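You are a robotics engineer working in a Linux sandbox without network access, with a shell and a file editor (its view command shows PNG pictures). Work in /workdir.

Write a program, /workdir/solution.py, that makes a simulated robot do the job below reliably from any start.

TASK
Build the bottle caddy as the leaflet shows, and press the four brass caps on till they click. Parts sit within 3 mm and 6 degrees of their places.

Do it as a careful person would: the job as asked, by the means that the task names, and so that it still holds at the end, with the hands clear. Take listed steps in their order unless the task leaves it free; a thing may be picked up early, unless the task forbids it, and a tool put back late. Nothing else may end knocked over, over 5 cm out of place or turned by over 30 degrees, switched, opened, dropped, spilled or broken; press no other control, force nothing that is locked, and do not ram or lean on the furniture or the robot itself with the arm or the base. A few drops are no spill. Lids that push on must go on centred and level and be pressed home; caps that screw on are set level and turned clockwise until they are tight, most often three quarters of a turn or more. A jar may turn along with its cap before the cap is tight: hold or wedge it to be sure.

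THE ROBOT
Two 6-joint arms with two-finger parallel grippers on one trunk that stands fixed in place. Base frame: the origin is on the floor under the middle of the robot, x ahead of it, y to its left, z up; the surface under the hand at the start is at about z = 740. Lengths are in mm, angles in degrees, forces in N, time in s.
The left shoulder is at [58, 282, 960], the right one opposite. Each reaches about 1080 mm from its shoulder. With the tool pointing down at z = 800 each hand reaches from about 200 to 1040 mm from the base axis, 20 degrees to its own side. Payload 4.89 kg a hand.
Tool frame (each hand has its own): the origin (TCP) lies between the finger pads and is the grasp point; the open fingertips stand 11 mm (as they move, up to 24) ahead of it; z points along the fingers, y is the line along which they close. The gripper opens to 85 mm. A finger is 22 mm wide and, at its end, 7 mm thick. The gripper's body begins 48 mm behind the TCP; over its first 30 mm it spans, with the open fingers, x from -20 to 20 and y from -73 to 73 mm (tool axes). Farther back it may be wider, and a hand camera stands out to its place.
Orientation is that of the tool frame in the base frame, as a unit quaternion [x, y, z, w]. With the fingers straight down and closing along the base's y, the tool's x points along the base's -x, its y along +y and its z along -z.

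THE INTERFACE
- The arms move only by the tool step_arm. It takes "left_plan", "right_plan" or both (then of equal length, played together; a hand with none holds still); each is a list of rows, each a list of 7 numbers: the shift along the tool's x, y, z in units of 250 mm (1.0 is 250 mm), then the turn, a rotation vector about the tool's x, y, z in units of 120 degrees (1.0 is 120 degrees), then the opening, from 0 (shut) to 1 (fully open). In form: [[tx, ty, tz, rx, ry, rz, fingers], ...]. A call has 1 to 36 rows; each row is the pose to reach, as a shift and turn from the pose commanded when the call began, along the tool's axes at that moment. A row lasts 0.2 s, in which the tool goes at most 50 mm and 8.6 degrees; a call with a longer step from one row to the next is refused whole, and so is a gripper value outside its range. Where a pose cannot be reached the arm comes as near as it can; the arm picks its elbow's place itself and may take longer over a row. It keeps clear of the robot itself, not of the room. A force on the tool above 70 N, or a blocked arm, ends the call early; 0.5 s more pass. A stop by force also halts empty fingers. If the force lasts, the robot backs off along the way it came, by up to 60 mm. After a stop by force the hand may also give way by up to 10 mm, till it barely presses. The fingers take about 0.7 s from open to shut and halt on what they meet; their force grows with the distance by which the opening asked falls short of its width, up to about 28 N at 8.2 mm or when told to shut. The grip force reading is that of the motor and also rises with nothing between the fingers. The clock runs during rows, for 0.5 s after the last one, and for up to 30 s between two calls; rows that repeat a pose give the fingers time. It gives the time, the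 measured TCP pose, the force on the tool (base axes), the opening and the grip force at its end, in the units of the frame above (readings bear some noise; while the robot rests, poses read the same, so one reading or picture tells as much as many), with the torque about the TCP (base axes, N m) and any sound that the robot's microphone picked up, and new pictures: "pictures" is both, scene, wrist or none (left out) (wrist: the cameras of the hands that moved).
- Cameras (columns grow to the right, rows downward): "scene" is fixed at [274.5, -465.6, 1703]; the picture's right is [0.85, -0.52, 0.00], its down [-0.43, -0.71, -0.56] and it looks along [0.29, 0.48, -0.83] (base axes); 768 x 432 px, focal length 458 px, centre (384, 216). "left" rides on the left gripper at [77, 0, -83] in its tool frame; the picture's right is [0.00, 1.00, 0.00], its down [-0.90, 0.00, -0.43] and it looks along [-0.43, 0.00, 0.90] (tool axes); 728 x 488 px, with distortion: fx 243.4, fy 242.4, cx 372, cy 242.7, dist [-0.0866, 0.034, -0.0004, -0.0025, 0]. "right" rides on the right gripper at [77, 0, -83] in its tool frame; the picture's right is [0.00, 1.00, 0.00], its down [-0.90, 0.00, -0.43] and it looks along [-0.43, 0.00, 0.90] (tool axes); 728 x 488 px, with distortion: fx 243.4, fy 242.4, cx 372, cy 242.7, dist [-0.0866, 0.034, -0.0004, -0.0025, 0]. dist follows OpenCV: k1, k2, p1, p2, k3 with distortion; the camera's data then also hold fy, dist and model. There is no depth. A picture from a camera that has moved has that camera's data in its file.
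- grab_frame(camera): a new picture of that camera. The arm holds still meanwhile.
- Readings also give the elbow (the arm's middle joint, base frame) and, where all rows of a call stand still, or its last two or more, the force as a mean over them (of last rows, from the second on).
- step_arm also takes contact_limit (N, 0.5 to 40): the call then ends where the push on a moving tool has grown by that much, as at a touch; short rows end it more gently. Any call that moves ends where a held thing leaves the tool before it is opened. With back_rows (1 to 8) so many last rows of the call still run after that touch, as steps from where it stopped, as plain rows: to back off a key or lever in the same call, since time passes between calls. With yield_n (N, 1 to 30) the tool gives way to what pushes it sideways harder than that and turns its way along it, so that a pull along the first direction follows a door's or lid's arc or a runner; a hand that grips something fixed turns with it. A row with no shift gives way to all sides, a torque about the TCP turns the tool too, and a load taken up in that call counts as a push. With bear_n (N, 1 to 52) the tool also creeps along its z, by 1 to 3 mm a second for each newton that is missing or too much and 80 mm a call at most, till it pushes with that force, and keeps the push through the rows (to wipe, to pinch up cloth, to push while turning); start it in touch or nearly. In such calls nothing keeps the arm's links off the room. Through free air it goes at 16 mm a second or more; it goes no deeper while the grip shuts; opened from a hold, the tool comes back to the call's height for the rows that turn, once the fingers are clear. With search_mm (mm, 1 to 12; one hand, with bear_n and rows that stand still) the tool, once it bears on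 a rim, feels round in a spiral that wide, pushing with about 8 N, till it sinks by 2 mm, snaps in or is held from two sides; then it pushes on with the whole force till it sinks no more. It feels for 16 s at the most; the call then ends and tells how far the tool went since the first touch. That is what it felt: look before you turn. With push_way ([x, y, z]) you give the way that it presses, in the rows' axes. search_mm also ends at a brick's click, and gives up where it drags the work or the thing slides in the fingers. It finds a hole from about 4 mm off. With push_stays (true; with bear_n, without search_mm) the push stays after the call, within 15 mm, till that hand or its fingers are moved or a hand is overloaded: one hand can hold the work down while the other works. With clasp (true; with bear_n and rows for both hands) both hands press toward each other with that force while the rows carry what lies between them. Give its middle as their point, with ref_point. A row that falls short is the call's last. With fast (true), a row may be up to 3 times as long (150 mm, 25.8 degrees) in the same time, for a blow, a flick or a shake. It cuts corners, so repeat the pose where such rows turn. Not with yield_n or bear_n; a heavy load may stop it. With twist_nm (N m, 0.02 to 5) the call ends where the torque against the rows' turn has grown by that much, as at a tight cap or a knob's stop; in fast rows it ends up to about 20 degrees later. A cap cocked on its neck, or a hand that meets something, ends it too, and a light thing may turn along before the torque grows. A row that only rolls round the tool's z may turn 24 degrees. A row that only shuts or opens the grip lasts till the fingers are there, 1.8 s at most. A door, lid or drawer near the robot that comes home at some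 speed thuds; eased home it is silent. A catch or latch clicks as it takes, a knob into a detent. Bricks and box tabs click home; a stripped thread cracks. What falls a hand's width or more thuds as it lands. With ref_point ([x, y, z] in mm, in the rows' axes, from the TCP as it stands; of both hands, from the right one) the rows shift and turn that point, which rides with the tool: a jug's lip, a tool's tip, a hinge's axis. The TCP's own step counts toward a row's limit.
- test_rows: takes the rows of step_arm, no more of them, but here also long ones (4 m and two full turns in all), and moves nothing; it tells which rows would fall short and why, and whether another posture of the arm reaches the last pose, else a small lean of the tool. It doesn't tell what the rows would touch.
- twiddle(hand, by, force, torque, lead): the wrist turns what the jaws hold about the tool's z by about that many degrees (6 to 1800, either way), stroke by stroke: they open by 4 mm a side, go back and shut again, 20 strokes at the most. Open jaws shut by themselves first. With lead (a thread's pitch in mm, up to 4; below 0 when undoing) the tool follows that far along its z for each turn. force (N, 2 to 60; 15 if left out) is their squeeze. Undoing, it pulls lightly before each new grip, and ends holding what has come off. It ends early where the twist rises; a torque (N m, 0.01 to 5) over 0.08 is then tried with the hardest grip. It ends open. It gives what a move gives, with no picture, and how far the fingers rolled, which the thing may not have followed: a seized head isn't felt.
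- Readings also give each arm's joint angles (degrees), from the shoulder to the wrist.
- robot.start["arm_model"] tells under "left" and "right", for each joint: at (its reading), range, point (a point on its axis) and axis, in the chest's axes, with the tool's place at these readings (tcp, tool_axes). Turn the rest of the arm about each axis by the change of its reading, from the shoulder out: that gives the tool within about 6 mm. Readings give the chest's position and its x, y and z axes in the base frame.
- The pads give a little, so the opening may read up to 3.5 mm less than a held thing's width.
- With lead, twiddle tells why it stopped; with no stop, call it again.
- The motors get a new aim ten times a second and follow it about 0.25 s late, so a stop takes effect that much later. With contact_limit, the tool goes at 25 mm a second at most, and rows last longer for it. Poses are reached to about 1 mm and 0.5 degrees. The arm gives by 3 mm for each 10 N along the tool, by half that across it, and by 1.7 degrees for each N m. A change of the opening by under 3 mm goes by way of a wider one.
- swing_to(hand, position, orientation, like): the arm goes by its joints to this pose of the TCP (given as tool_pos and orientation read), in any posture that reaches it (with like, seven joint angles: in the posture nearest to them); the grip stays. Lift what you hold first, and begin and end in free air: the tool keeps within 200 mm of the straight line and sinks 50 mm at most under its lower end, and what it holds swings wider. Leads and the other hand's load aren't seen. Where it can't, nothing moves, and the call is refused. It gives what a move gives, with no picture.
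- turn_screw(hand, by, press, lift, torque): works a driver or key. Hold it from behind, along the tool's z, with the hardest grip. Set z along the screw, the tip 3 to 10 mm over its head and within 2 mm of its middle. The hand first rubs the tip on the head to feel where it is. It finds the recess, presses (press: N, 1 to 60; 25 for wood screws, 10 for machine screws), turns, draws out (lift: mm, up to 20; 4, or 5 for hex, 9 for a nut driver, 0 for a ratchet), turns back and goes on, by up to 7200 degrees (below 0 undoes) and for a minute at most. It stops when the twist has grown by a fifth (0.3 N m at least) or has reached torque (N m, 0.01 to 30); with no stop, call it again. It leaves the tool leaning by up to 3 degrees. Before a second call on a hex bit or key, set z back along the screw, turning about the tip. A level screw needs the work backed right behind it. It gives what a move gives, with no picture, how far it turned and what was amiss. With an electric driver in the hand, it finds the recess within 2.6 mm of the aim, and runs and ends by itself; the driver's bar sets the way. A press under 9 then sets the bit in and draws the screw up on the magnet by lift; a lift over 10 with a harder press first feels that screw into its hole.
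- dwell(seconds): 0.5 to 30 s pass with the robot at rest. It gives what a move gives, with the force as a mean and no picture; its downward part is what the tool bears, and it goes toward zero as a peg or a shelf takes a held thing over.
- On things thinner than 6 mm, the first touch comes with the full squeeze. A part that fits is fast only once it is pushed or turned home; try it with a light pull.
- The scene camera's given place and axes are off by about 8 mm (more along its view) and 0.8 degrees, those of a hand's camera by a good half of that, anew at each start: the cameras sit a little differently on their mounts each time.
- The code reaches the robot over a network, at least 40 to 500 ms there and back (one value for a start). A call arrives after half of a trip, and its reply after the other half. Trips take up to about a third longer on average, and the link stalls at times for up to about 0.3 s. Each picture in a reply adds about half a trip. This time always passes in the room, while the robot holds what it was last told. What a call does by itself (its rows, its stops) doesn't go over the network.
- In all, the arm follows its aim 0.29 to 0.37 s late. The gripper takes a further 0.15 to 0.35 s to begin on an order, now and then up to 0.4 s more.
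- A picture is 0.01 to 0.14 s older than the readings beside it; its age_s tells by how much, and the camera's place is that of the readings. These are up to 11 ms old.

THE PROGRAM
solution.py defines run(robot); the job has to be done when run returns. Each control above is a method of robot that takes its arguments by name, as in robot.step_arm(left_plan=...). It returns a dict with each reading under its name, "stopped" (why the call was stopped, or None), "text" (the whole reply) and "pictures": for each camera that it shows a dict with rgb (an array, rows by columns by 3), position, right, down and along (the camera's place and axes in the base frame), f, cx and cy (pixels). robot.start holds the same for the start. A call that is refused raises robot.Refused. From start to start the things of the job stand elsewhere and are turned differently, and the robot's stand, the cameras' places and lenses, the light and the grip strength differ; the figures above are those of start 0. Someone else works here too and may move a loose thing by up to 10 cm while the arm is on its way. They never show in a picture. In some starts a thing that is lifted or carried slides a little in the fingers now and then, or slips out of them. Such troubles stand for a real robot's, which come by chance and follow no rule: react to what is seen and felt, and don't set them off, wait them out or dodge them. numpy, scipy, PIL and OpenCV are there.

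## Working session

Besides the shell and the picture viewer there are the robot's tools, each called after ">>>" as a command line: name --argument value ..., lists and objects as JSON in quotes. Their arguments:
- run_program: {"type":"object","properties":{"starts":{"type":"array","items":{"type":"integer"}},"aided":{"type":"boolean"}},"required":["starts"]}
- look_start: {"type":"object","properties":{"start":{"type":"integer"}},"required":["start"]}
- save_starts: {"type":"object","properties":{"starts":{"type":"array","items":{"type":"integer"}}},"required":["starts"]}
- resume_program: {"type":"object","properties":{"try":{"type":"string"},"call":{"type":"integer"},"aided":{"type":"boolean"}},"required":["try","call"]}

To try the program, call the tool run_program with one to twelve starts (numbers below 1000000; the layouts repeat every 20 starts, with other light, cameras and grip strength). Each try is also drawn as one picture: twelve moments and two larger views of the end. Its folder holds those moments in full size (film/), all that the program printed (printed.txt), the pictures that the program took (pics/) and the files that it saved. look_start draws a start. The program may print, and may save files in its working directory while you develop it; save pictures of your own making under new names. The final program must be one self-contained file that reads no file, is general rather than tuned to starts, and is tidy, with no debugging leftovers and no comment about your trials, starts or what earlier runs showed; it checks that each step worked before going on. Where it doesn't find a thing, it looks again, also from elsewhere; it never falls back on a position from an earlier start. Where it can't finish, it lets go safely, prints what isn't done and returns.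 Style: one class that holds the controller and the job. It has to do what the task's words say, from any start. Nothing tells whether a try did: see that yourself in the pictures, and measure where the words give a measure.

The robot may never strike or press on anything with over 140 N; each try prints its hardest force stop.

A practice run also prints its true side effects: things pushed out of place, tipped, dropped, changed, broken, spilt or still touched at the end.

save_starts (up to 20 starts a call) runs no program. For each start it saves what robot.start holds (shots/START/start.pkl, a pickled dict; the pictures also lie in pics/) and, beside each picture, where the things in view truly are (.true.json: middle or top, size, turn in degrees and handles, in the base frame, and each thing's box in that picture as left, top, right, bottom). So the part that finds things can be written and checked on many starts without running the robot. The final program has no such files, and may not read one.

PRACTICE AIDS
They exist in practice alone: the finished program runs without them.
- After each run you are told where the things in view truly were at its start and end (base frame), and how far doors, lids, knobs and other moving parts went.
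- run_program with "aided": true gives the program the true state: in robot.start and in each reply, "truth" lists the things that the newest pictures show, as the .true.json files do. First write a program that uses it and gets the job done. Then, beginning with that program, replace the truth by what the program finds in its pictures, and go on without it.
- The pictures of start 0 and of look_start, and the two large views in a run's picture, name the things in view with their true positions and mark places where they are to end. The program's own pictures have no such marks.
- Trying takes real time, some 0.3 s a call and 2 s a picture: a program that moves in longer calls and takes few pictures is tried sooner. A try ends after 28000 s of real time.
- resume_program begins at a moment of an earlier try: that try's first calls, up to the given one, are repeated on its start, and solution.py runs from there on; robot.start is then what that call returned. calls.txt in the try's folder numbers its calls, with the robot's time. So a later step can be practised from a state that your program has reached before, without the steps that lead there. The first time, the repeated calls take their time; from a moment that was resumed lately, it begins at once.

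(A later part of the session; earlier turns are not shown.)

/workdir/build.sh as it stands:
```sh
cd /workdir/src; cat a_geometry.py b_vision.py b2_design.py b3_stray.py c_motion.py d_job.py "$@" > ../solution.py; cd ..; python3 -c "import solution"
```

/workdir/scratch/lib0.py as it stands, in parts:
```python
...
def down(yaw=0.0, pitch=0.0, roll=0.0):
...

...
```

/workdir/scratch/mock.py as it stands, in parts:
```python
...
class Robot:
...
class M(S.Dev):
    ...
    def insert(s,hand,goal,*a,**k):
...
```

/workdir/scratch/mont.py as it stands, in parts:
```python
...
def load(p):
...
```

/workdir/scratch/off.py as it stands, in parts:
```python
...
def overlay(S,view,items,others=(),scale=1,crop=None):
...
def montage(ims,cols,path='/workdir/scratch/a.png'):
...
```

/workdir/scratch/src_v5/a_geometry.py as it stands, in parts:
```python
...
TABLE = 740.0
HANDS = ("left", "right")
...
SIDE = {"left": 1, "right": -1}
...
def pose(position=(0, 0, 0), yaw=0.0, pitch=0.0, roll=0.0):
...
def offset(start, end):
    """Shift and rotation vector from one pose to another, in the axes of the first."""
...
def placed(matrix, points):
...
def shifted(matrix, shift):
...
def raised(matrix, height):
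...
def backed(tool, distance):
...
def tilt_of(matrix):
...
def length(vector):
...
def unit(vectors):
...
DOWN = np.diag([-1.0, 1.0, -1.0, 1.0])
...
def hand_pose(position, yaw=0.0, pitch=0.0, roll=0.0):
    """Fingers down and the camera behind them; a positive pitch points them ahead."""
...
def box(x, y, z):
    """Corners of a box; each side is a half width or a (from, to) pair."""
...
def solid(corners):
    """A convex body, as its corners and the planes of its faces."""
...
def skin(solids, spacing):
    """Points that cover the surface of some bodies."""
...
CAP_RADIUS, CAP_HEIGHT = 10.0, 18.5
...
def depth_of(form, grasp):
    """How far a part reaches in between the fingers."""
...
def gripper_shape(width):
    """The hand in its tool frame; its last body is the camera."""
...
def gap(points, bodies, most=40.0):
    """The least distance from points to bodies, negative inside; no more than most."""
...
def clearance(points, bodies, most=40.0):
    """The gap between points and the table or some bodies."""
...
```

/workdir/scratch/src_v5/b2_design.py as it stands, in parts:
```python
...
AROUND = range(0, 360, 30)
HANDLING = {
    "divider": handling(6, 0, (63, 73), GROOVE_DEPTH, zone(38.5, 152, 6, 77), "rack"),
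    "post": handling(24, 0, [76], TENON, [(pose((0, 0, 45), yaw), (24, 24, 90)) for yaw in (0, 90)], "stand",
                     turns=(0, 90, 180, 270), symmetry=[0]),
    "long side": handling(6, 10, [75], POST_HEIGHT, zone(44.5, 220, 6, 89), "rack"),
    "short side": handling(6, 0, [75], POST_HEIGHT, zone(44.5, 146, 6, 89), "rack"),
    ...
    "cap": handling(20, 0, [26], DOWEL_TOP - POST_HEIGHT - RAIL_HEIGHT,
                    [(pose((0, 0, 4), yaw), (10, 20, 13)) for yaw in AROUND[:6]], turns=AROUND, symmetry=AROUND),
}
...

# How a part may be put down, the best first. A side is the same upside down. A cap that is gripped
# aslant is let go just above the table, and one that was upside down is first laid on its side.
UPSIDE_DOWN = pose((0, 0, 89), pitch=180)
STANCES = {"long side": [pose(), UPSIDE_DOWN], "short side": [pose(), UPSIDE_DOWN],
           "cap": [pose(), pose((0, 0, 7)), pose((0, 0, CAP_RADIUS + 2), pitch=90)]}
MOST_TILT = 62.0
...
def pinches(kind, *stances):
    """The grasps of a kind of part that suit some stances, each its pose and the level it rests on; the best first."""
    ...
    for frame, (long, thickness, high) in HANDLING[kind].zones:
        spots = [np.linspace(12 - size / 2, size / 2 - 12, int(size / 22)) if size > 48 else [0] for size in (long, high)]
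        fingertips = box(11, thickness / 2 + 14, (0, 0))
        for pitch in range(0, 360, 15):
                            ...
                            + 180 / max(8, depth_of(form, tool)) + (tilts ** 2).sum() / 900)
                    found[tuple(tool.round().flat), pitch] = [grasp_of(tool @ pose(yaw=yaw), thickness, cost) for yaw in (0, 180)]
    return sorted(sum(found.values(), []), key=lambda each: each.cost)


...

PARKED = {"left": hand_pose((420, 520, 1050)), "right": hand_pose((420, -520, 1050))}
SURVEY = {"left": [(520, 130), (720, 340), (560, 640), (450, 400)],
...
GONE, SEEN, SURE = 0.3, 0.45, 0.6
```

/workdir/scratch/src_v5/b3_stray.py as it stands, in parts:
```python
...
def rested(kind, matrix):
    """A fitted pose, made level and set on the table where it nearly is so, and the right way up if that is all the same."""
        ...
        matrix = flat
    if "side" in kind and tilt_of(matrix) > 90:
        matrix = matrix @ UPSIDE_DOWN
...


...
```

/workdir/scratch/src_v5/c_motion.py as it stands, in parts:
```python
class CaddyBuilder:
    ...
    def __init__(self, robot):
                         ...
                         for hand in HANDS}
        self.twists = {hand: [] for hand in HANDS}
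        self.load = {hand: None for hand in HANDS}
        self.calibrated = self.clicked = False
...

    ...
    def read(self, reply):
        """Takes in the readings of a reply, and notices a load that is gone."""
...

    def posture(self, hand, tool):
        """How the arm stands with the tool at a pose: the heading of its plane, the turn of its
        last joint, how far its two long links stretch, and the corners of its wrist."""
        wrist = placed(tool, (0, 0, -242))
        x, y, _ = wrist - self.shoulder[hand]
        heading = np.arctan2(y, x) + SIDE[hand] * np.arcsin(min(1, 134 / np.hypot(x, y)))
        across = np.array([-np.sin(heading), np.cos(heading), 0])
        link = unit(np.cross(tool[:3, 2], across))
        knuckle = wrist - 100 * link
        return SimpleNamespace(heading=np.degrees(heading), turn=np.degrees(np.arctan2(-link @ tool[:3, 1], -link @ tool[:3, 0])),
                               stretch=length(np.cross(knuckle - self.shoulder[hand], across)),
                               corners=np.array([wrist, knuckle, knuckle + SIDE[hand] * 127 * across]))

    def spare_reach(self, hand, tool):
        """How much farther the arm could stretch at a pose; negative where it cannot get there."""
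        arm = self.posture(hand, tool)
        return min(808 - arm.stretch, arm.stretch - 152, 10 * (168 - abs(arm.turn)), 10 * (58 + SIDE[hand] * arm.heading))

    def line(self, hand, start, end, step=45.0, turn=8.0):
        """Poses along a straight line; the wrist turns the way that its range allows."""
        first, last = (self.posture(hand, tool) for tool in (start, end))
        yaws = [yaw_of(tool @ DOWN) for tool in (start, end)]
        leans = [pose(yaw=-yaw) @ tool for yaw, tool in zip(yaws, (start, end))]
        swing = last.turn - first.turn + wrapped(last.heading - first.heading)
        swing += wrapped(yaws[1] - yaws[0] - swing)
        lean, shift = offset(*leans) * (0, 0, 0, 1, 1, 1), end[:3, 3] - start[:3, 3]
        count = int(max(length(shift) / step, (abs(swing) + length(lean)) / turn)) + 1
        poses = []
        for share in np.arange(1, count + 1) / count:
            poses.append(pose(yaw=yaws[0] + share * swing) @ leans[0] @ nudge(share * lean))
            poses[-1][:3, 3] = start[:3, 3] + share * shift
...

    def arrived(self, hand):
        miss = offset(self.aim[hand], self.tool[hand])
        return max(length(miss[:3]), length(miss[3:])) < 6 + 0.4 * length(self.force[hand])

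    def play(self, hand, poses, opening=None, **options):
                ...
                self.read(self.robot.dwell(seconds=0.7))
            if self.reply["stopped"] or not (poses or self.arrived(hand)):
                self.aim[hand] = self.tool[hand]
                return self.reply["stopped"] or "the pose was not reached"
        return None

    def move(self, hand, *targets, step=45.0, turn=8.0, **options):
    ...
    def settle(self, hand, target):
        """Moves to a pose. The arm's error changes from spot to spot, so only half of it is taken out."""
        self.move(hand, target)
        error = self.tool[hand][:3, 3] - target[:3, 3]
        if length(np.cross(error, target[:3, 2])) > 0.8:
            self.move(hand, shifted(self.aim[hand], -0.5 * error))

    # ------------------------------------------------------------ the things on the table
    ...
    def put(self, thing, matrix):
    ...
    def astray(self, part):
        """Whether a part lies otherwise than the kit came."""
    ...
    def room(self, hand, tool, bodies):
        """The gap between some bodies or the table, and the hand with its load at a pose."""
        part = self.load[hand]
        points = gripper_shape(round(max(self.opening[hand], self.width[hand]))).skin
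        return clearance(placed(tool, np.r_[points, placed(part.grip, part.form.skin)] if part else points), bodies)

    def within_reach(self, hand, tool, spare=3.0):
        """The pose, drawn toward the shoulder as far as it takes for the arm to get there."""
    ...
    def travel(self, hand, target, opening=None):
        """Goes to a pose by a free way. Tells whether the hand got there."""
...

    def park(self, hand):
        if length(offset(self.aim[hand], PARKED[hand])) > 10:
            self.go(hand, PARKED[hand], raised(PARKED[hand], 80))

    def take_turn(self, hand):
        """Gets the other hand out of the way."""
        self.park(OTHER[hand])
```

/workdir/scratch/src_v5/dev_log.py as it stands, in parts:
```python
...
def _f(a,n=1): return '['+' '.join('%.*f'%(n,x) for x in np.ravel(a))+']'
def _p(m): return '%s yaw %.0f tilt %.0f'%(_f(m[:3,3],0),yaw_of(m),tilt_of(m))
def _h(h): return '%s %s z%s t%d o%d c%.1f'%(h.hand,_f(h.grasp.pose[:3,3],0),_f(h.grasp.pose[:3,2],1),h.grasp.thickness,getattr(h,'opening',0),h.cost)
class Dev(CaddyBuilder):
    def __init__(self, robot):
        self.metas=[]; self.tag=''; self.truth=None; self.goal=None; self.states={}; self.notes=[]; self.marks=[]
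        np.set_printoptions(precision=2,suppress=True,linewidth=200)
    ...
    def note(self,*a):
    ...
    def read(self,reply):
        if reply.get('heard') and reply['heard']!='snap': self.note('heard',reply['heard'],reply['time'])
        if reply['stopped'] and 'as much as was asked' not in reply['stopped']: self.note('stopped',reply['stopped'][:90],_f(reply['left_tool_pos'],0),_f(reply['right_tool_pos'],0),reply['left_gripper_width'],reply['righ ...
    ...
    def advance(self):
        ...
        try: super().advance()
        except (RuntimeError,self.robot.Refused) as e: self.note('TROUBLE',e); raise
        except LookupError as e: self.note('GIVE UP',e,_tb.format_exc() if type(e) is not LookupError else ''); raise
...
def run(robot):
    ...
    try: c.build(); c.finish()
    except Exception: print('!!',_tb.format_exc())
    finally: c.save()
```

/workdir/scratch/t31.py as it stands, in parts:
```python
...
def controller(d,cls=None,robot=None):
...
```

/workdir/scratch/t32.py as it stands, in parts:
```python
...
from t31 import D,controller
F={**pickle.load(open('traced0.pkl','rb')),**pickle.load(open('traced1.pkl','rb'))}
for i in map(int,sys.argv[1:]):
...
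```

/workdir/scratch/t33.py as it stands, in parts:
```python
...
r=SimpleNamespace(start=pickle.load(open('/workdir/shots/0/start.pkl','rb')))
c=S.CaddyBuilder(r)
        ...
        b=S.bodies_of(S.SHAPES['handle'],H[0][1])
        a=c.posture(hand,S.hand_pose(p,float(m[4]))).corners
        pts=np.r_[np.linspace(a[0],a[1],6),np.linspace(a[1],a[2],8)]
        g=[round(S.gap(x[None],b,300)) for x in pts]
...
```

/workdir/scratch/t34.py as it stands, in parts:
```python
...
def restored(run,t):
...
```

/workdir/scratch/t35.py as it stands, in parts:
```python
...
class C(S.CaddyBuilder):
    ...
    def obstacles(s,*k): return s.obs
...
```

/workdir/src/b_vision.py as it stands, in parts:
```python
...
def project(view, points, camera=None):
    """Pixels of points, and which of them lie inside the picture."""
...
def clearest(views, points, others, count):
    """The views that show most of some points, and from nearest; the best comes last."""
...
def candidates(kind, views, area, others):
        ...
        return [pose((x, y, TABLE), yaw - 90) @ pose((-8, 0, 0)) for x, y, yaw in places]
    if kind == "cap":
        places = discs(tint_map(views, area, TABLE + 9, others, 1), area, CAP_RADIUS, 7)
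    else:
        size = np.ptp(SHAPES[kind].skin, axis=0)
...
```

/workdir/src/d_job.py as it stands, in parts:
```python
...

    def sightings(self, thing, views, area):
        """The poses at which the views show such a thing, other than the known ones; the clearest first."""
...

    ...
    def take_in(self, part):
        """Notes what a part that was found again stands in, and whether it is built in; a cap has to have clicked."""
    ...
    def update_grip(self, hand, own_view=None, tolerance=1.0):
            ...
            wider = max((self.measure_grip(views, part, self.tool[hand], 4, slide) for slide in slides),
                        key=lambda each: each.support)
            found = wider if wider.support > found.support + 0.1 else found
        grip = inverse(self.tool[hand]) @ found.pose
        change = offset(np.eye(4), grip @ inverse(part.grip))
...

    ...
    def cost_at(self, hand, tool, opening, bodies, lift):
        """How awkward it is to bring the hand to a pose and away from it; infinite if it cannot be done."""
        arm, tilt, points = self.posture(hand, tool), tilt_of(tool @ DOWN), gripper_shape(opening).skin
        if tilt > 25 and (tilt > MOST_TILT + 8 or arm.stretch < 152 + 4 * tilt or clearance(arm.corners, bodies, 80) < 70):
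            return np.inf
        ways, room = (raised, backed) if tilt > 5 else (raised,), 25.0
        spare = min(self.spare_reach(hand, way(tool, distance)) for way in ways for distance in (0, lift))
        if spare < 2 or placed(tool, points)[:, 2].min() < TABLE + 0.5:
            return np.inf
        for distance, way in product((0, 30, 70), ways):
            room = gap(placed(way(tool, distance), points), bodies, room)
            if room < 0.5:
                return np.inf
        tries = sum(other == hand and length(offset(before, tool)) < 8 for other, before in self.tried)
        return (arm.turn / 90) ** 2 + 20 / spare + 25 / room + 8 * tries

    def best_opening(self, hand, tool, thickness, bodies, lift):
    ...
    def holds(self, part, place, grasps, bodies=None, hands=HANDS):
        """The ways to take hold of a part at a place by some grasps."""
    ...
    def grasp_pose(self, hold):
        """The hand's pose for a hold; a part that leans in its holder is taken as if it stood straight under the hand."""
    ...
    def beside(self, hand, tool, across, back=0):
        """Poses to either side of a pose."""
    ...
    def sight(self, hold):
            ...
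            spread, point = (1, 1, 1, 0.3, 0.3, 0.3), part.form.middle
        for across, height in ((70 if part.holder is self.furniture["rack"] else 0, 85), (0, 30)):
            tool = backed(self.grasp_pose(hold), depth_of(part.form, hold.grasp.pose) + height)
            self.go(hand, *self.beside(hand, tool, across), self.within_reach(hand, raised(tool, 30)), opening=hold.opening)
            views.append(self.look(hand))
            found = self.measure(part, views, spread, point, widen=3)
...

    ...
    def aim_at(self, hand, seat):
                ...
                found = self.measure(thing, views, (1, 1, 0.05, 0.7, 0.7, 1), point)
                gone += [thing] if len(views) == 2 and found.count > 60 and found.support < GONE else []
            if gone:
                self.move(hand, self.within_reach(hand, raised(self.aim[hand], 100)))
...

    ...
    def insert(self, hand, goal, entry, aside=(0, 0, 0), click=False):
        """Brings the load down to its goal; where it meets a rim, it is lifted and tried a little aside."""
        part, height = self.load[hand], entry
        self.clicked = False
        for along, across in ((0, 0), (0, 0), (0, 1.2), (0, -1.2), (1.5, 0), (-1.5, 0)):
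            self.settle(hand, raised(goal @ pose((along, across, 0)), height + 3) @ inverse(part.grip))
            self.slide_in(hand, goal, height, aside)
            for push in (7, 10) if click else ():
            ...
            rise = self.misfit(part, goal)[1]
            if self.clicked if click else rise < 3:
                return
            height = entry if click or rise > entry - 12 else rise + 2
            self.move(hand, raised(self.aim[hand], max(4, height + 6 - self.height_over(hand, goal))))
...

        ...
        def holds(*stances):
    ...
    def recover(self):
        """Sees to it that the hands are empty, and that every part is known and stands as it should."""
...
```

```bash
cd /workdir && cat > scratch/ed.py <<'E'
def sub(path,a,b):
    path='/workdir/src/'+path; s=open(path).read(); assert s.count(a)==1,(path,a,s.count(a)); open(path,'w').write(s.replace(a,b))
A,V,D,Y,C,J,L='a_geometry.py b_vision.py b2_design.py b3_stray.py c_motion.py d_job.py dev_log.py'.split()
E
cd scratch && python3 - <<'E'
from ed import *
sub(J,'''                        key=lambda each: each.support)
            found = wider if wider.support > found.support + 0.1 else found
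        grip =''','''                        key=lambda each: each.support)
            found = wider if wider.support > max(SURE, found.support + 0.1) else found
        grip =''')
s=open('/workdir/src/'+C).read()
a=s.index('    def posture('); b=s.index('    def line(')
sub(C,s[a:b],'''    def posture(self, hand, tool):
        """How the arm stands with the tool at a pose: the heading of its plane, the turn of its last
        joint, how far its two long links stretch, and points along the middle of its wrist and forearm."""
        wrist = placed(tool, (0, 0, -242))
        x, y, _ = wrist - self.shoulder[hand]
        heading = np.arctan2(y, x) + SIDE[hand] * np.arcsin(min(1, 134 / np.hypot(x, y)))
        across = np.array([-np.sin(heading), np.cos(heading), 0])
        link = unit(np.cross(tool[:3, 2], across))
        knuckle = wrist - 100 * link
        up = np.cross(knuckle - self.shoulder[hand], across)
        bend = np.arccos(np.clip((up @ up + 392 ** 2 - 426 ** 2) / (2 * 392 * length(up)), -1, 1))
        forearm = unit(np.sin(bend) * up + np.cos(bend) * np.cross(up, across))
        corner = knuckle + SIDE[hand] * 127 * across
        return SimpleNamespace(heading=np.degrees(heading), turn=np.degrees(np.arctan2(-link @ tool[:3, 1], -link @ tool[:3, 0])),
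                               stretch=length(up), axis=np.r_[np.linspace(wrist, knuckle, 3), np.linspace(knuckle, corner, 4),
                                                              np.linspace(corner, corner + 392 * forearm, 10)])

    def spare_reach(self, hand, tool):
        """How far a pose is from the limits of the arm: of its reach, of its joints,
        and of its nearness to itself and the trunk. Negative where it cannot get there."""
        arm = self.posture(hand, tool)
        x, y, _ = arm.axis[0] - self.shoulder[hand]
        return min(808 - arm.stretch, 10 * (168 - abs(arm.turn)), 10 * (58 + SIDE[hand] * arm.heading),
                   arm.stretch - 152 - 4 * tilt_of(tool @ DOWN), x - 110, np.hypot(x, y) - 200)

    def arm_room(self, hand, tool, bodies):
        """The gap between some bodies or the table, and the arm behind the hand."""
        return clearance(self.posture(hand, tool).axis, bodies, ARM_RADIUS + 40) - ARM_RADIUS

''')
sub(C,'''        """The gap between some bodies or the table, and the hand with its load at a pose."""''','''        """The gap between some bodies or the table, and the arm, the hand and its load at a pose."""''')
sub(C,'''        return clearance(placed(tool, np.r_[points, placed(part.grip, part.form.skin)] if part else points), bodies)
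''','''        points = np.r_[points, placed(part.grip, part.form.skin)] if part else points
        return min(clearance(placed(tool, points), bodies), self.arm_room(hand, tool, bodies))
''')
sub(C,"< 6 + 0.4 * length(self.force[hand])","< 10 + 0.4 * length(self.force[hand])")
sub(C,'''        """Moves to a pose. The arm's error changes from spot to spot, so only half of it is taken out."""
        self.move(hand, target)
        error = self.tool[hand][:3, 3] - target[:3, 3]
        if length(np.cross(error, target[:3, 2])) > 0.8:
            self.move(hand, shifted(self.aim[hand], -0.5 * error))
''','''        """Moves to a pose. The arm's error changes a little from spot to spot, so not all of it is taken out."""
        self.move(hand, target)
        error = self.tool[hand][:3, 3] - target[:3, 3]
        if length(np.cross(error, target[:3, 2])) > 0.8:
            self.move(hand, shifted(self.aim[hand], -max(0.5, 1 - 0.75 / length(error)) * error))
''')
sub(C,'''            if self.reply["stopped"] or not (poses or self.arrived(hand)):
                self.aim[hand] = self.tool[hand]
''','''            if self.reply["stopped"] or not (poses or self.arrived(hand)):
                self.aim[hand] = self.tool[hand]
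                if "blocked" in (self.reply["stopped"] or ""):
                    raise RuntimeError(f"the {hand} arm was blocked")
''')
a=s.index('    def go('); b=s.index('    def take_turn(')
sub(C,s[a:b],'''    def park(self, hand):
        """Takes a hand to its resting place; if no straight way leads there, it is raised and swings there by its joints."""
        if length(offset(self.aim[hand], PARKED[hand])) < 10 or self.travel(hand, PARKED[hand]):
            return
        above_all = [solid(box(2000, 2000, (0, 1030)))]
        rise = max(0, 40 - self.room(hand, self.tool[hand], above_all))
        self.move(hand, self.within_reach(hand, raised(self.tool[hand], rise)), contact_limit=10)
        if self.room(hand, self.tool[hand], above_all) < 0:
            raise RuntimeError(f"the {hand} hand cannot get clear")
        target = raised(PARKED[hand], max(0, self.tool[hand][2, 3] - PARKED[hand][2, 3]))
        self.read(self.robot.swing_to(hand=hand, position=target[:3, 3].tolist(), like=self.first_joints[hand],
                                      orientation=Rotation.from_matrix(target[:3, :3]).as_quat().tolist()))
        self.aim[hand] = self.tool[hand]

    def go(self, hand, *choices, opening=None):
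        """Goes to the first of some poses that it can get to, if need be by way of its resting place."""
        if not any(self.travel(hand, target, opening) for target in choices):
            self.park(hand)
            if not any(self.travel(hand, target, opening) for target in choices):
                raise RuntimeError(f"the {hand} hand found no free way")

''')
sub(C,'''        self.twists = {hand: [] for hand in HANDS}
''','''        self.first_joints = {hand: list(map(float, robot.start[f"{hand}_joint angles"])) for hand in HANDS}
        self.twists = {hand: [] for hand in HANDS}
''')
sub(D,'''PARKED = {''','''ARM_RADIUS = 68.0
PARKED = {''')
sub(J,'''        arm, tilt, points = self.posture(hand, tool), tilt_of(tool @ DOWN), gripper_shape(opening).skin
        if tilt > 25 and (tilt > MOST_TILT + 8 or arm.stretch < 152 + 4 * tilt or clearance(arm.corners, bodies, 80) < 70):
            return np.inf
        ways, room = (raised, backed) if tilt > 5 else (raised,), 25.0
        spare = min(self.spare_reach(hand, way(tool, distance)) for way in ways for distance in (0, lift))
        if spare < 2 or placed(tool, points)[:, 2].min() < TABLE + 0.5:
            return np.inf
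        for distance, way in product((0, 30, 70), ways):
            room = gap(placed(way(tool, distance), points), bodies, room)
            if room < 0.5:
                return np.inf
        tries = sum(other == hand and length(offset(before, tool)) < 8 for other, before in self.tried)
        return (arm.turn / 90) ** 2 + 20 / spare + 25 / room + 8 * tries
''','''        tilt, points = tilt_of(tool @ DOWN), gripper_shape(opening).skin
        if tilt > MOST_TILT + 8 or placed(tool, points)[:, 2].min() < TABLE + 0.5:
            return np.inf
        ways = (raised, backed) if tilt > 5 else (raised,)
        spare = min(self.spare_reach(hand, way(tool, distance)) for way in ways for distance in (0, lift))
        if spare < 2:
            return np.inf
        room = min(25, self.arm_room(hand, tool, bodies) - 4)
        for distance, way in product((0, 30, 70), ways):
            room = gap(placed(way(tool, distance), points), bodies, room) if room >= 0.5 else 0
        if room < 0.5:
            return np.inf
        tries = sum(other == hand and length(offset(before, tool)) < 8 for other, before in self.tried)
        return (self.posture(hand, tool).turn / 90) ** 2 + 20 / spare + 25 / room + 8 * tries
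''')
sub(J,'''                gone += [thing] if len(views) == 2 and found.count > 60 and found.support < GONE else []
''','''                in_sight = len(views) == 2 and found.count > 60 and part.kind not in ("short rail", "cap")
                gone += [thing] if in_sight and found.support < GONE else []
''')
sub(J,'''        """Brings the load down to its goal; where it meets a rim, it is lifted and tried a little aside."""
        part, height = self.load[hand], entry
        self.clicked = False
        for along, across in ((0, 0), (0, 0), (0, 1.2), (0, -1.2), (1.5, 0), (-1.5, 0)):
''','''        """Brings the load down to its goal; where it meets a rim, it is lifted and tried a little aside.
        If it stops just short a second time, that is put down to the grip, which is known less well."""
        part, height, allowed = self.load[hand], entry, 3
        self.clicked = False
        for along, across in ((0, 0), (0, 0), (0, 1.2), (0, -1.2), (1.5, 0), (-1.5, 0)):
''')
sub(J,'''            if self.clicked if click else rise < 3:
                return
''','''            if self.clicked if click else rise < allowed:
                return
            allowed = np.clip(entry - 2.5, 3, 5.5) if entry else 8
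''')
sub(L,'''        if reply.get('heard') and reply['heard']!='snap':''','''        if reply['time']>2900 or self.troubles>12: raise SystemExit('watchdog')
        if reply.get('heard') and reply['heard']!='snap':''')
sub(L,"self.notes=[];","self.troubles=0;")
sub(L,"self.note('TROUBLE',e); raise","self.note('TROUBLE',e); self.troubles+=1; raise")
sub(L,"    except Exception: print('!!',_tb.format_exc())","    except SystemExit: print('!! WATCHDOG')\n    except Exception: print('!!',_tb.format_exc())")
sub(L,"    def sightings(","""    def park(self,hand):
        sw=self.robot.swing_to if hasattr(self.robot,'swing_to') else None
        if _tb.extract_stack()[-2].name=='go': self.note('no way at first',hand,_p(self.aim[hand]@DOWN))
        super().park(hand)
        if length(offset(self.aim[hand],PARKED[hand]))>1e-6 and self.aim[hand] is self.tool[hand]: self.note('SWUNG',hand,_p(self.aim[hand]@DOWN))
    def sightings(""")
E
cd .. && sh build.sh dev_log.py && cd scratch && python3 - <<'E'
import re
s=open('t33.py').read()
s=s.replace("a=c.posture(hand,S.hand_pose(p,float(m[4]))).corners\n        pts=np.r_[np.linspace(a[0],a[1],6),np.linspace(a[1],a[2],8)]","pts=c.posture(hand,S.hand_pose(p,float(m[4]))).axis")
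s+='''
st=r.start
for h in S.HANDS: print(h,c.posture(h,c.tool[h]).axis[-1],st[h+'_elbow'])
'''
open('t33.py','w').write(s)
E
python3 t33.py
```

```text
/009_start21 (143, 148.3, 'left', array([610., 194., 829.]), 6)
/009_start29 (128, 190.5, 'left', array([558., 233., 829.]), 6)
/009_start33 (142, 239.7, 'left', array([659., 381., 829.]), 6)
/009_start38 (80, 960.7, 'left', array([ 474., -218.,  767.]), 6)
/010_start41 (129, 211.4, 'left', array([609., 232., 830.]), 6)
/010_start43 (129, 206.1, 'left', array([559., 231., 829.]), 6)
/010_start45 (130, 295.8, 'left', array([509., 284., 828.]), 6)
/010_start46 (128, 202.1, 'left', array([512., 231., 829.]), 6)
/010_start47 (86, 1168.6, 'left', array([ 506., -237.,  765.]), 6)
/010_start48 (132, 214.9, 'left', array([660., 282., 828.]), 6)
/010_start50 (152, 184.5, 'left', array([557., 294., 828.]), 6)
/010_start51 (128, 249.8, 'left', array([610., 233., 828.]), 6)
/010_start52 (85, 1412.5, 'left', array([755.,  45., 765.]), 8)
/010_start54 (129, 198.6, 'left', array([560., 233., 830.]), 6)
/010_start56 (128, 195.1, 'left', array([610., 233., 828.]), 6)
/010_start57 (90, 1180.6, 'left', array([ 513., -195.,  765.]), 6)
/012_start21 (93, 1789.6, 'right', array([611., 123., 811.]), 6)
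   blocked (1797.1, array([610., 124., 782.]), [154, 129, 106, 106, 80, 66, 64, 64, 89, 117, 150, 187, 226, 267, 300, 300, 300])
   blocked (1803.3, array([615., 128., 784.]), [159, 133, 110, 110, 85, 69, 67, 67, 90, 117, 148, 184, 223, 263, 300, 300, 300])
   blocked (1808.0, array([621., 132., 788.]), [164, 139, 115, 115, 90, 73, 70, 70, 92, 117, 146, 181, 219, 259, 300, 300, 300])
   blocked (1812.3, array([626., 136., 790.]), [169, 144, 120, 120, 95, 77, 73, 73, 94, 118, 145, 179, 216, 255, 296, 300, 300])
   blocked (1816.8, array([631., 139., 794.]), [173, 148, 124, 124, 99, 81, 76, 76, 96, 119, 145, 177, 213, 252, 292, 300, 300])
/012_start46 (71, 1288.5, 'left', array([ 664., -120.,  765.]), 4)
/012_start50 (121, 678.0, 'left', array([662., 482., 829.]), 5)
/012_start51 (95, 1784.6, 'left', array([ 498., -133.,  766.]), 6)
left [ 111.34  412.54 1382.8 ] [112.8, 412.9, 1384.7]
right [ 102.1  -417.99 1383.88] [100.1, -415.5, 1384.3]
```

```bash
cd /workdir/scratch && python3 - <<'E'
from ed import *
sub(D,"ARM_RADIUS = 68.0","ARM_RADIUS = 72.0")
sub(D,'''                    [(pose((0, 0, 4), yaw), (10, 20, 13)) for yaw in AROUND[:6]], turns=AROUND, symmetry=AROUND),''',
'''                    [(pose((0, 0, 4), yaw), (10, 20, 13)) for yaw in range(0, 180, 15)]
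                    + [(pose((0, 0, CAP_HEIGHT / 2), roll=90), (10, CAP_HEIGHT, 10))], turns=AROUND, symmetry=AROUND),''')
sub(D,'''# How a part may be put down, the best first. A side is the same upside down. A cap that is gripped
# aslant is let go just above the table, and one that was upside down is first laid on its side.''',
'''# How a part may be put down, the best first. A side is the same upside down. A cap that is gripped aslant
# is let go just above the table; one that cannot be righted at once is first moved or laid on its side.''')
sub(D,'''pose((0, 0, CAP_RADIUS + 2), pitch=90)]}''','''pose((0, 0, CAP_RADIUS + 2), pitch=90), pose((0, 0, CAP_HEIGHT), pitch=180)]}''')
sub(D,'''        spots = [np.linspace(12 - size / 2, size / 2 - 12, int(size / 22)) if size > 48 else [0] for size in (long, high)]
''','''        spots = [np.linspace(12 - size / 2, size / 2 - 12, int(size / 22)) if size > 48 else [0] if size > 12 else [-6, 0, 6]
                 for size in (long, high)]
''')
sub(D,"found[tuple(tool.round().flat), pitch] =","found[tuple((tool * (10, 10, 10, 1)).round().flat)] =")
sub(Y,'''    if "side" in kind and tilt_of(matrix) > 90:''','''    if kind == "cap":
        matrix = min((matrix @ turn for turn in HANDLING[kind].turns), key=lambda turned: turned[2, 0].round(1))
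    if "side" in kind and tilt_of(matrix) > 90:''')
E
cd .. && sh build.sh dev_log.py && cd scratch && cat >> t34.py <<'E'
    c.put(part,S.rested('cap',part.pose)); out=io.StringIO(); t=time.time()
    with contextlib.redirect_stdout(out):
        try: c.recover()
        except RuntimeError as e: c.note('FAIL',e)
    print('%.0fs'%(time.time()-t),*[l for l in out.getvalue().split('\n') if l.startswith('!!')],sep='\n')
E
python3 t34.py
```

```text
012_start50 [542 29 758] yaw 90 tilt 180 base [653 88 760] yaw 86 tilt 0 rel [-66.68 107.02  -1.27]
 floor 740.0 gap 0.44359474292969026
  stance [0 0 0] yaw 0 tilt 0 0 0
  stance [0 0 7] yaw 0 tilt 0 0 0
  stance [0 0 12] yaw 0 tilt 90 44 0
  stance [0 0 18] yaw 0 tilt 180 1296 35
  any 1296 35
68s
!! 0.0  relay cap early 31s right [18 0 -8] z[-0.7 0.0 0.7] t20 o34 c38.3 to [485 0 758] yaw 0 tilt 180 c40.1
!! 28.2  relay cap early 7s left [-2 -1 -9] z[-0.2 -0.1 1.0] t20 o34 c20.1 to [485 0 758] yaw 0 tilt 180 c21.2
!! 60.2  relay cap early 8s right [-3 0 -9] z[-0.3 0.0 1.0] t20 o34 c20.2 to [485 0 758] yaw 0 tilt 180 c21.3
!! 91.2  relay cap early 7s left [-2 -1 -9] z[-0.2 -0.1 1.0] t20 o34 c20.2 to [485 0 758] yaw 0 tilt 180 c21.4
!! 122.2  relay cap early 7s left [-0 -3 -9] z[-0.0 -0.3 1.0] t20 o34 c20.5 to [485 0 758] yaw 0 tilt 180 c22.1
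!! 150.8  relay cap early 7s left [-3 0 -9] z[-0.3 0.0 1.0] t20 o34 c20.6 to [485 0 758] yaw 0 tilt 180 c22.3
!! 178.8  FAIL the parts do not stay where they are put
012_start51 [483 -180 750] yaw 65 tilt 90 base [641 40 759] yaw 7 tilt 0 rel [-182.98 -199.87   -9.45]
 floor 740.0 gap 2.8973766126495573
  stance [0 0 0] yaw 0 tilt 0 0 0
  stance [0 0 7] yaw 0 tilt 0 12 0
  stance [0 0 12] yaw 0 tilt 90 264 146
  stance [0 0 18] yaw 0 tilt 180 24 0
  any 264 146
9s
!! 0.0  relay cap early 6s right [-15 6 9] z[1.0 -0.0 0.0] t18 o32 c22.4 to [510 -125 752] yaw -150 tilt 90 c24.8
!! 29.6  relay cap early 3s left [-16 0 20] z[0.7 0.0 -0.7] t20 o34 c33.4 to [510 -125 747] yaw 0 tilt 0 c35.2
!! 33.8  no way at first left [338 -34 968] yaw -30 tilt 34
!! 37.8  FAIL the left hand found no free way
```

```bash
cd /workdir/scratch && cat > t36.py <<'E'
from t34 import *
import traceback
c=restored('012_start50',1788.9); part=[p for p in c.parts if c.astray(p)][0]
place=S.pose((485,0,758.5),pitch=180); part.pose=place
st=S.STANCES['cap'][2]
G=S.pinches('cap',(place,740),(st,0))
for g in G[:12]:
    for P in (place,S.pose((485,0,740))@st):
        T=P@g.pose; pts=S.placed(T,S.gripper_shape(34).skin); k=pts[:,2].argmin()
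        print(S._f(T[:3,3]),S._f(T[:3,2]),'low %.1f'%pts[k,2],S._f(S.gripper_shape(34).skin[k],0),[round(c.cost_at(h,T,34,[],30),1) for h in S.HANDS],[round(c.spare_reach(h,T)) for h in S.HANDS],end=' | ')
    print('c %.0f'%g.cost)
c=restored('012_start51',2254.4); part=[p for p in c.parts if c.astray(p)][0]
c.put(part,S.rested('cap',part.pose)); out=io.StringIO()
with contextlib.redirect_stdout(out):
    try: c.recover()
    except RuntimeError as e: tb=traceback.format_exc()
print(out.getvalue()[-900:],tb[-700:])
E
python3 t36.py
```

```text
[500.7 0.0 763.6] [-0.9 0.0 -0.5] low 742.6 [-11 -24 23] [np.float64(1.3), np.float64(1.3)] [99, 99] | [479.9 0.0 767.7] [0.5 0.0 -0.9] low 742.4 [11 -24 23] [np.float64(1.3), np.float64(1.3)] [135, 135] | c 25
[500.7 0.0 763.6] [-0.9 0.0 -0.5] low 707.5 [104 -21 -68] [inf, inf] [-1, -1] | [479.9 0.0 767.7] [0.5 0.0 -0.9] low 742.4 [-11 -24 23] [np.float64(3.7), np.float64(3.7)] [135, 135] | c 25
[502.3 0.0 764.5] [-0.9 0.0 -0.5] low 743.5 [-11 -24 23] [np.float64(1.3), np.float64(1.3)] [97, 97] | [479.0 0.0 769.3] [0.5 0.0 -0.9] low 743.9 [11 -24 23] [np.float64(1.3), np.float64(1.3)] [134, 134] | c 27
[502.3 0.0 764.5] [-0.9 0.0 -0.5] low 708.4 [104 -21 -68] [inf, inf] [-1, -1] | [479.0 0.0 769.3] [0.5 0.0 -0.9] low 743.9 [-11 -24 23] [np.float64(3.7), np.float64(3.7)] [134, 134] | c 27
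[500.7 0.0 767.0] [-0.9 0.0 -0.5] low 746.1 [-11 -24 23] [np.float64(1.3), np.float64(1.3)] [99, 99] | [476.5 0.0 767.7] [0.5 0.0 -0.9] low 742.4 [11 -24 23] [np.float64(1.3), np.float64(1.3)] [133, 133] | c 27
[500.7 0.0 767.0] [-0.9 0.0 -0.5] low 711.0 [104 -21 -68] [inf, inf] [-1, -1] | [476.5 0.0 767.7] [0.5 0.0 -0.9] low 742.4 [-11 -24 23] [np.float64(3.7), np.float64(3.7)] [133, 133] | c 27
[498.6 0.0 767.7] [-0.5 0.0 -0.9] low 742.4 [-11 -24 23] [np.float64(1.2), np.float64(1.2)] [207, 207] | [475.8 0.0 765.6] [0.9 0.0 -0.5] low 709.6 [104 -21 -68] [inf, inf] [19, 20] | c 27
[498.6 0.0 767.7] [-0.5 0.0 -0.9] low 742.4 [11 -24 23] [np.float64(4.2), np.float64(4.2)] [108, 108] | [475.8 0.0 765.6] [0.9 0.0 -0.5] low 744.7 [-11 -24 23] [inf, inf] [19, 20] | c 27
[499.2 0.0 768.7] [-0.7 0.0 -0.7] low 744.7 [-11 -24 23] [np.float64(1.2), np.float64(1.2)] [152, 152] | [474.8 0.0 766.2] [0.7 0.0 -0.7] low 740.7 [104 -21 -68] [np.float64(1.6), np.float64(1.6)] [62, 62] | c 27
[499.2 0.0 768.7] [-0.7 0.0 -0.7] low 743.2 [104 -21 -68] [np.float64(4.7), np.float64(4.7)] [56, 56] | [474.8 0.0 766.2] [0.7 0.0 -0.7] low 742.2 [-11 -24 23] [np.float64(4.1), np.float64(4.1)] [62, 62] | c 27
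[502.7 0.0 766.2] [-0.7 0.0 -0.7] low 742.2 [-11 -24 23] [np.float64(1.2), np.float64(1.2)] [149, 149] | [477.3 0.0 769.7] [0.7 0.0 -0.7] low 744.2 [104 -21 -68] [np.float64(1.6), np.float64(1.6)] [63, 63] | c 28
[502.7 0.0 766.2] [-0.7 0.0 -0.7] low 740.7 [104 -21 -68] [np.float64(4.7), np.float64(4.7)] [55, 55] | [477.3 0.0 769.7] [0.7 0.0 -0.7] low 745.7 [-11 -24 23] [np.float64(4.1), np.float64(4.1)] [63, 63] | c 28
 
    r 26.6 6 [505.0 -134.8 767.5] yaw 120.0 d [0.0 -0.0 -0.0] F [-0.2 0.0 0.1] w 22.000000000000004    
    r 27.8 2 [505.0 -134.8 767.5] yaw 120.0 d [0.0 -0.0 -0.0] F [-0.2 0.0 0.1] w 32.0    
    r 29.6 5 [505.0 -134.8 837.5] yaw 120.0 d [0.0 -0.0 -0.0] F [-0.2 0.0 0.1] w 32.0    
!! 29.6  relay cap early 3s left [-16 0 20] z[0.7 0.0 -0.7] t20 o34 c33.4 to [510 -125 747] yaw 0 tilt 0 c35.2
    r 33.8 17 [420.0 -520.0 1050.0] yaw -0.0 d [0.0 -0.0 -0.0] F [-0.2 0.0 0.1] w 32.0    
  route left [431.5 -170.3 836.7] None 0.0s
  route left [431.5 -170.3 836.7] None 0.0s
  route left [431.5 -170.3 866.7] None 0.0s
!! 33.8  no way at first left [338 -34 968] yaw -30 tilt 34
    l 37.8 16 [420.0 520.0 1050.0] yaw 0.0 d [0.0 0.0 0.0] F [-0.3 -0.5 0.3] w 85.0    
  route left [431.5 -170.3 836.7] None 0.0s
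  route left [431.5 -170.3 836.7] None 0.0s
  route left [431.5 -170.3 866.7] None 0.0s
               ~~~~~~~~~~~~~^^^^^^^^^^^
  File "/workdir/solution.py", line 1852, in relay
    self.pick(plan.giver or plan.hold)
    ~~~~~~~~~^^^^^^^^^^^^^^^^^^^^^^^^^
  File "/workdir/solution.py", line 1689, in pick
    self.sight(hold)
    ~~~~~~~~~~^^^^^^
  File "/workdir/solution.py", line 1649, in sight
    self.go(hand, *self.beside(hand, tool, across), self.within_reach(hand, raised(tool, 30)), opening=hold.opening)
    ~~~~~~~^^^^^^^^^^^^^^^^^^^^^^^^^^^^^^^^^^^^^^^^^^^^^^^^^^^^^^^^^^^^^^^^^^^^^^^^^^^^^^^^^^^^^^^^^^^^^^^^^^^^^^^^^
  File "/workdir/solution.py", line 1247, in go
    raise RuntimeError(f"the {hand} hand found no free way")
RuntimeError: the left hand found no free way
```

```bash
cd /workdir/scratch && python3 - <<'E'
from ed import *
sub(Y,'''    if kind == "cap":
        matrix = min((matrix @ turn for turn in HANDLING[kind].turns), key=lambda turned: turned[2, 0].round(1))
''','')
sub(D,'''pose((0, 0, CAP_RADIUS + 2), pitch=90), pose((0, 0, CAP_HEIGHT), pitch=180)]}''','''*(pose((0, 0, CAP_RADIUS + 2), pitch=90) @ pose(yaw=yaw) for yaw in AROUND),
                   pose((0, 0, CAP_HEIGHT), pitch=180)]}''')
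sub(J,'''            tool = backed(self.grasp_pose(hold), depth_of(part.form, hold.grasp.pose) + height)
            self.go(hand, *self.beside(hand, tool, across), self.within_reach(hand, raised(tool, 30)), opening=hold.opening)
''','''            nearest = backed(self.grasp_pose(hold), depth_of(part.form, hold.grasp.pose) + 15)
            tool = backed(nearest, height)
            self.go(hand, *self.beside(hand, tool, across), self.within_reach(hand, raised(tool, 30)), nearest, opening=hold.opening)
''')
sub(J,'''else 0, 85), (0, 30)):''','''else 0, 70), (0, 15)):''')
E
cd .. && sh build.sh dev_log.py && cd scratch && python3 t34.py | grep -v stance; python3 t32.py 0 15 27 12 35
```

```text
012_start50 [542 29 758] yaw 90 tilt 180 base [653 88 760] yaw 86 tilt 0 rel [-66.68 107.02  -1.27]
 floor 740.0 gap 0.44359474292969026
  any 1296 35
21s
!! 0.0  relay cap early 6s right [21 6 -5] z[-0.8 -0.2 0.5] t20 o34 c46.8 to [485 0 752] yaw 180 tilt 90 c48.1
!! 39.0  relay cap early 5s right [19 11 9] z[-0.9 -0.5 0.0] t18 o32 c43.6 to [485 0 752] yaw 120 tilt 90 c45.6
!! 71.0  relay cap early 4s left [0 22 9] z[0.0 -1.0 0.0] t18 o32 c46.9 to [485 0 752] yaw 180 tilt 90 c51.9
!! 120.6  relay cap early 3s right [-15 9 18] z[0.7 -0.4 -0.5] t20 o34 c30.0 to [485 0 747] yaw -30 tilt 0 c32.1
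012_start51 [483 -180 750] yaw 65 tilt 90 base [641 40 759] yaw 7 tilt 0 rel [-182.98 -199.87   -9.45]
 floor 740.0 gap 2.8973766126495573
  any 264 146
9s
!! 0.0  relay cap early 5s right [-15 6 9] z[1.0 -0.0 0.0] t18 o32 c22.4 to [510 -125 752] yaw -150 tilt 90 c24.8
!! 29.6  relay cap early 2s left [-16 0 20] z[0.7 0.0 -0.7] t20 o34 c33.4 to [510 -125 747] yaw 0 tilt 0 c35.2
0 cap [578 -20 758] yaw 176 tilt 180 21s [' 7s left [6 -22 -6] z[-0.2 0.8 0.5] t20 o34 c51.3 to [510 250 752] yaw 180 tilt 90 c55.2', ' 9s left [12 -11 9] z[-0.5 0.9 -0.0] t18 o32 c25.4 to [735 325 752] yaw 150 tilt 90 c27.5', ' 3s left [18 0 18] z[-0.9 0.0 -0.5] t20 o34 c32.4 to [735 300 747] yaw 60 tilt 0 c40.4']
15 divider [471 227 753] yaw -167 tilt 66 9s [' 4s NO PLAN', 'relay post early 1s right [0 0 76] z[0.0 0.0 -1.0] t24 o38 c1.1 to [550 -100 760] yaw 90 tilt 0 c2.2', 'in stand', ' 4s NO PLAN', 'FAIL no hand can pick up the fallen divider']
27 divider [557 194 767] yaw 180 tilt 30 12s [' 6s NO PLAN', 'relay post early 1s right [0 0 76] z[0.0 0.0 -1.0] t24 o38 c1.1 to [530 -200 760] yaw 90 tilt 0 c2.2', 'in stand', ' 6s NO PLAN', 'FAIL no hand can pick up the fallen divider']
12 short side [348 29 743] yaw -108 tilt 90 2s [' 0s NO PLAN', 'relay post early 1s right [0 0 76] z[0.0 0.0 -1.0] t24 o38 c1.1 to [590 -200 760] yaw 90 tilt 0 c2.1', 'in stand', ' 1s NO PLAN', 'FAIL no hand can pick up the fallen short side']
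35 short side [713 126 800] yaw 134 tilt 90 10s [' 5s NO PLAN', 'relay post early 1s right [0 0 76] z[0.0 0.0 -1.0] t24 o38 c1.1 to [540 -150 760] yaw 90 tilt 0 c2.2', 'in stand', ' 4s NO PLAN', 'FAIL no hand can pick up the fallen short side']
```

```bash
cd /workdir/scratch && cat drops.py | head -40; cat t31.py | head -40
```

```text
from off import *
import solution as S, os
def drops(prefix='011'):
    out=[]
    for r in sorted(glob.glob(f'/workdir/runs/{prefix}_*')):
        name=os.path.basename(r); V=views(name); cur=None
        for l in open(r+'/printed.txt'):
            m=re.match(r'!! \S+ drop DROPPED (.*?) (\d+) row.*from \[(.*?)\] to \[(.*?)\] views from (\d+)',l)
            if m:
                k=int(m[5]); vs=[]
                while k<len(V) and V[k].tag=='drop': vs.append(V[k]); k+=1
                cur=SimpleNamespace(run=name,kind=m[1],number=int(m[2]),start=np.array(m[3].split(),float),end=np.array(m[4].split(),float),views=vs,truth=[]); out.append(cur)
            m=re.match(r'!! \S+ drop truth (\[.*?\]) (\S+) (\S+)',l)
            if m and cur: cur.truth.append((np.array(eval(m[1])),float(m[2]),float(m[3])))
    return out
if __name__=='__main__':
    kinds=sys.argv[1].split(',')
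    ims=[]
    for d in drops():
        if not any(k in d.kind for k in kinds): continue
        c=d.truth[-1][0] if d.truth else np.r_[(d.start+d.end)[:2]/2,760]
        def merit(v):
            p,ok=S.project(v,c[None]); return ok[0]*(not S.hidden(v.camera[:3,3],c[None],v.hands,25)[0])/(300+np.linalg.norm(p[0]-(364,200)))
        v=max(d.views,key=merit); p=S.project(v,c[None])[0][0]; p=np.clip(p,(150,110),(578,378))
        im=Image.fromarray(v.rgb).crop((int(p[0]-150),int(p[1]-110),int(p[0]+150),int(p[1]+110))).resize((390,286),Image.BICUBIC)
        ImageDraw.Draw(im).text((3,3),f'{d.run[-2:]} {d.kind}',fill=(255,255,0)); ims.append(im)
    montage(ims,4)
# detection of the forced drops with the controller's own trace; caches the poses
from drops import *
import time
D=drops()
def controller(d,cls=None,robot=None):
    n=int(d.run.split('start')[1])%20
    robot=robot or SimpleNamespace(start=pickle.load(open(f'/workdir/shots/{n}/start.pkl','rb')),Refused=KeyError)
    c=(cls or S.Dev)(robot); v=d.views[-1]
    for t,(k,P,G,seat),(h,lost) in zip(c.things,v.things,v.holders):
        assert t.kind==k; t.pose=P; t.seat=seat; t.holder=None if h is None else c.things[h]; t.lost=lost
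    c.calibrated=True
    first=views(d.run); v0=[x for x in first if x.tag not in('survey','cal')][0]
    c.table=S.solid(np.concatenate([S.placed(P,S.SHAPES[k].skin) for k,P,_,_ in v0.things]))
    part=c.things[d.number]; c.lose(part)
    return c,part
if __name__=='__main__':
    out={}
    for i in map(int,sys.argv[2:]):
        d=D[i]; c,part=controller(d); c.metas=[vars(v) for v in d.views]
        f=c.trace(part,d.views); out[i]=f
    pickle.dump(out,open(f'traced{sys.argv[1]}.pkl','wb'))
```

```bash
cd /workdir/scratch && cat > t37.py <<'E'
from mock import *
from t31 import D,controller
F={**pickle.load(open('traced0.pkl','rb')),**pickle.load(open('traced1.pkl','rb'))}
ims=[]
for i in map(int,sys.argv[1:]):
    d=D[i]; r=Robot(int(d.run.split('start')[1])%20); c,part=controller(d,M,r)
    with contextlib.redirect_stdout(io.StringIO()): c.put(part,S.rested(part.kind,F[i].pose)); c.take_in(part)
    place=part.pose; floor=S.placed(place,part.form.corners)[:,2].min()
    print(i,d.kind,S._p(place),'floor %.0f'%floor,'gap %.1f'%S.gap(S.placed(place,part.form.skin),c.obstacles(part)),'axes',S._f(place[2,:3],2))
    for st in [((s,0),) for s in S.STANCES.get(part.kind,[S.pose()])]+[()]:
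        g=S.pinches(part.kind,(place,floor),*st); h=list(c.holds(part,place,g)); print('   ',len(st),len(g),len(h),[S._h(x) for x in h[:2]])
    V=S.clearest(d.views,S.placed(place,part.form.skin),c.obstacles(part),2)
    for v in V:
        p=np.clip(S.project(v,S.placed(place,part.form.middle)[None])[0][0],(150,110),(578,378)).astype(int)
        ims.append(overlay(S,v,[(part.form,place)],c.obstacles(part),1.3,(p[0]-150,p[1]-110,p[0]+150,p[1]+110)))
montage(ims,4)
E
python3 t37.py 15 27 12 35; python3 - <<'E'
import sys; sys.path.insert(0,'/workdir/scratch')
from t31 import *
F={**pickle.load(open('traced0.pkl','rb')),**pickle.load(open('traced1.pkl','rb'))}
print([(i,d.kind,round(S.tilt_of(F[i].pose)),round(F[i].pose[2,3]),round(float(F[i].support),2)) for i,d in enumerate(D)])
E
```

```text
15 divider [471 227 753] yaw -167 tilt 66 floor 740 gap 0.8 axes [-0.14 0.90 0.40]
    1 0 0 []
    0 290 0 []
27 divider [557 194 767] yaw 180 tilt 30 floor 765 gap -5.6 axes [-0.00 0.50 0.87]
    1 298 0 []
    0 298 0 []
12 short side [348 29 743] yaw -108 tilt 90 floor 740 gap 14.1 axes [0.00 -1.00 -0.00]
    1 0 0 []
    1 0 0 []
    0 0 0 []
35 short side [713 126 800] yaw 134 tilt 90 floor 740 gap 4.7 axes [-0.79 0.61 0.00]
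    1 80 0 []
    1 80 0 []
    0 280 0 []
[(0, 'cap', 175, 759, 0.88), (1, 'long rail', 1, 740, 0.84), (2, 'handle', 120, 871, 0.75), (3, 'cap', 1, 740, 0.96), (4, 'long rail', 2, 760, 0.77), (5, 'long side', 131, 819, 0.8), (6, 'cap', 2, 741, 0.84), (7, 'long rail', 1, 740, 0.96), (8, 'short side', 18, 740, 0.88), (9, 'cap', 6, 741, 0.87), (10, 'long rail', 0, 739, 0.93), (11, 'post', 90, 751, 0.74), (12, 'short side', 89, 742, 0.82), (13, 'cap', 6, 761, 0.87), (14, 'post', 90, 752, 0.85), (15, 'divider', 66, 751, 0.96), (16, 'cap', 93, 747, 0.78), (17, 'long rail', 1, 740, 0.91), (18, 'cap', 1, 740, 0.91), (19, 'long rail', 179, 756, 0.94), (20, 'post', 0, 773, 0.73), (21, 'short side', 56, 757, 0.56), (22, 'cap', 4, 741, 0.86), (23, 'long rail', 13, 751, 0.93), (24, 'cap', 3, 761, 0.73), (25, 'short rail', 0, 740, 0.96), (26, 'post', 90, 752, 0.9), (27, 'divider', 30, 767, 0.82), (28, 'cap', 93, 757, 0.49), (29, 'short rail', 178, 756, 0.95), (30, 'post', 0, 773, 0.74), (31, 'divider', 99, 775, 0.97), (32, 'cap', 73, 818, 0.47), (33, 'long rail', 10, 753, 0.96), (34, 'post', 84, 752, 0.9), (35, 'short side', 90, 800, 0.93)]
```

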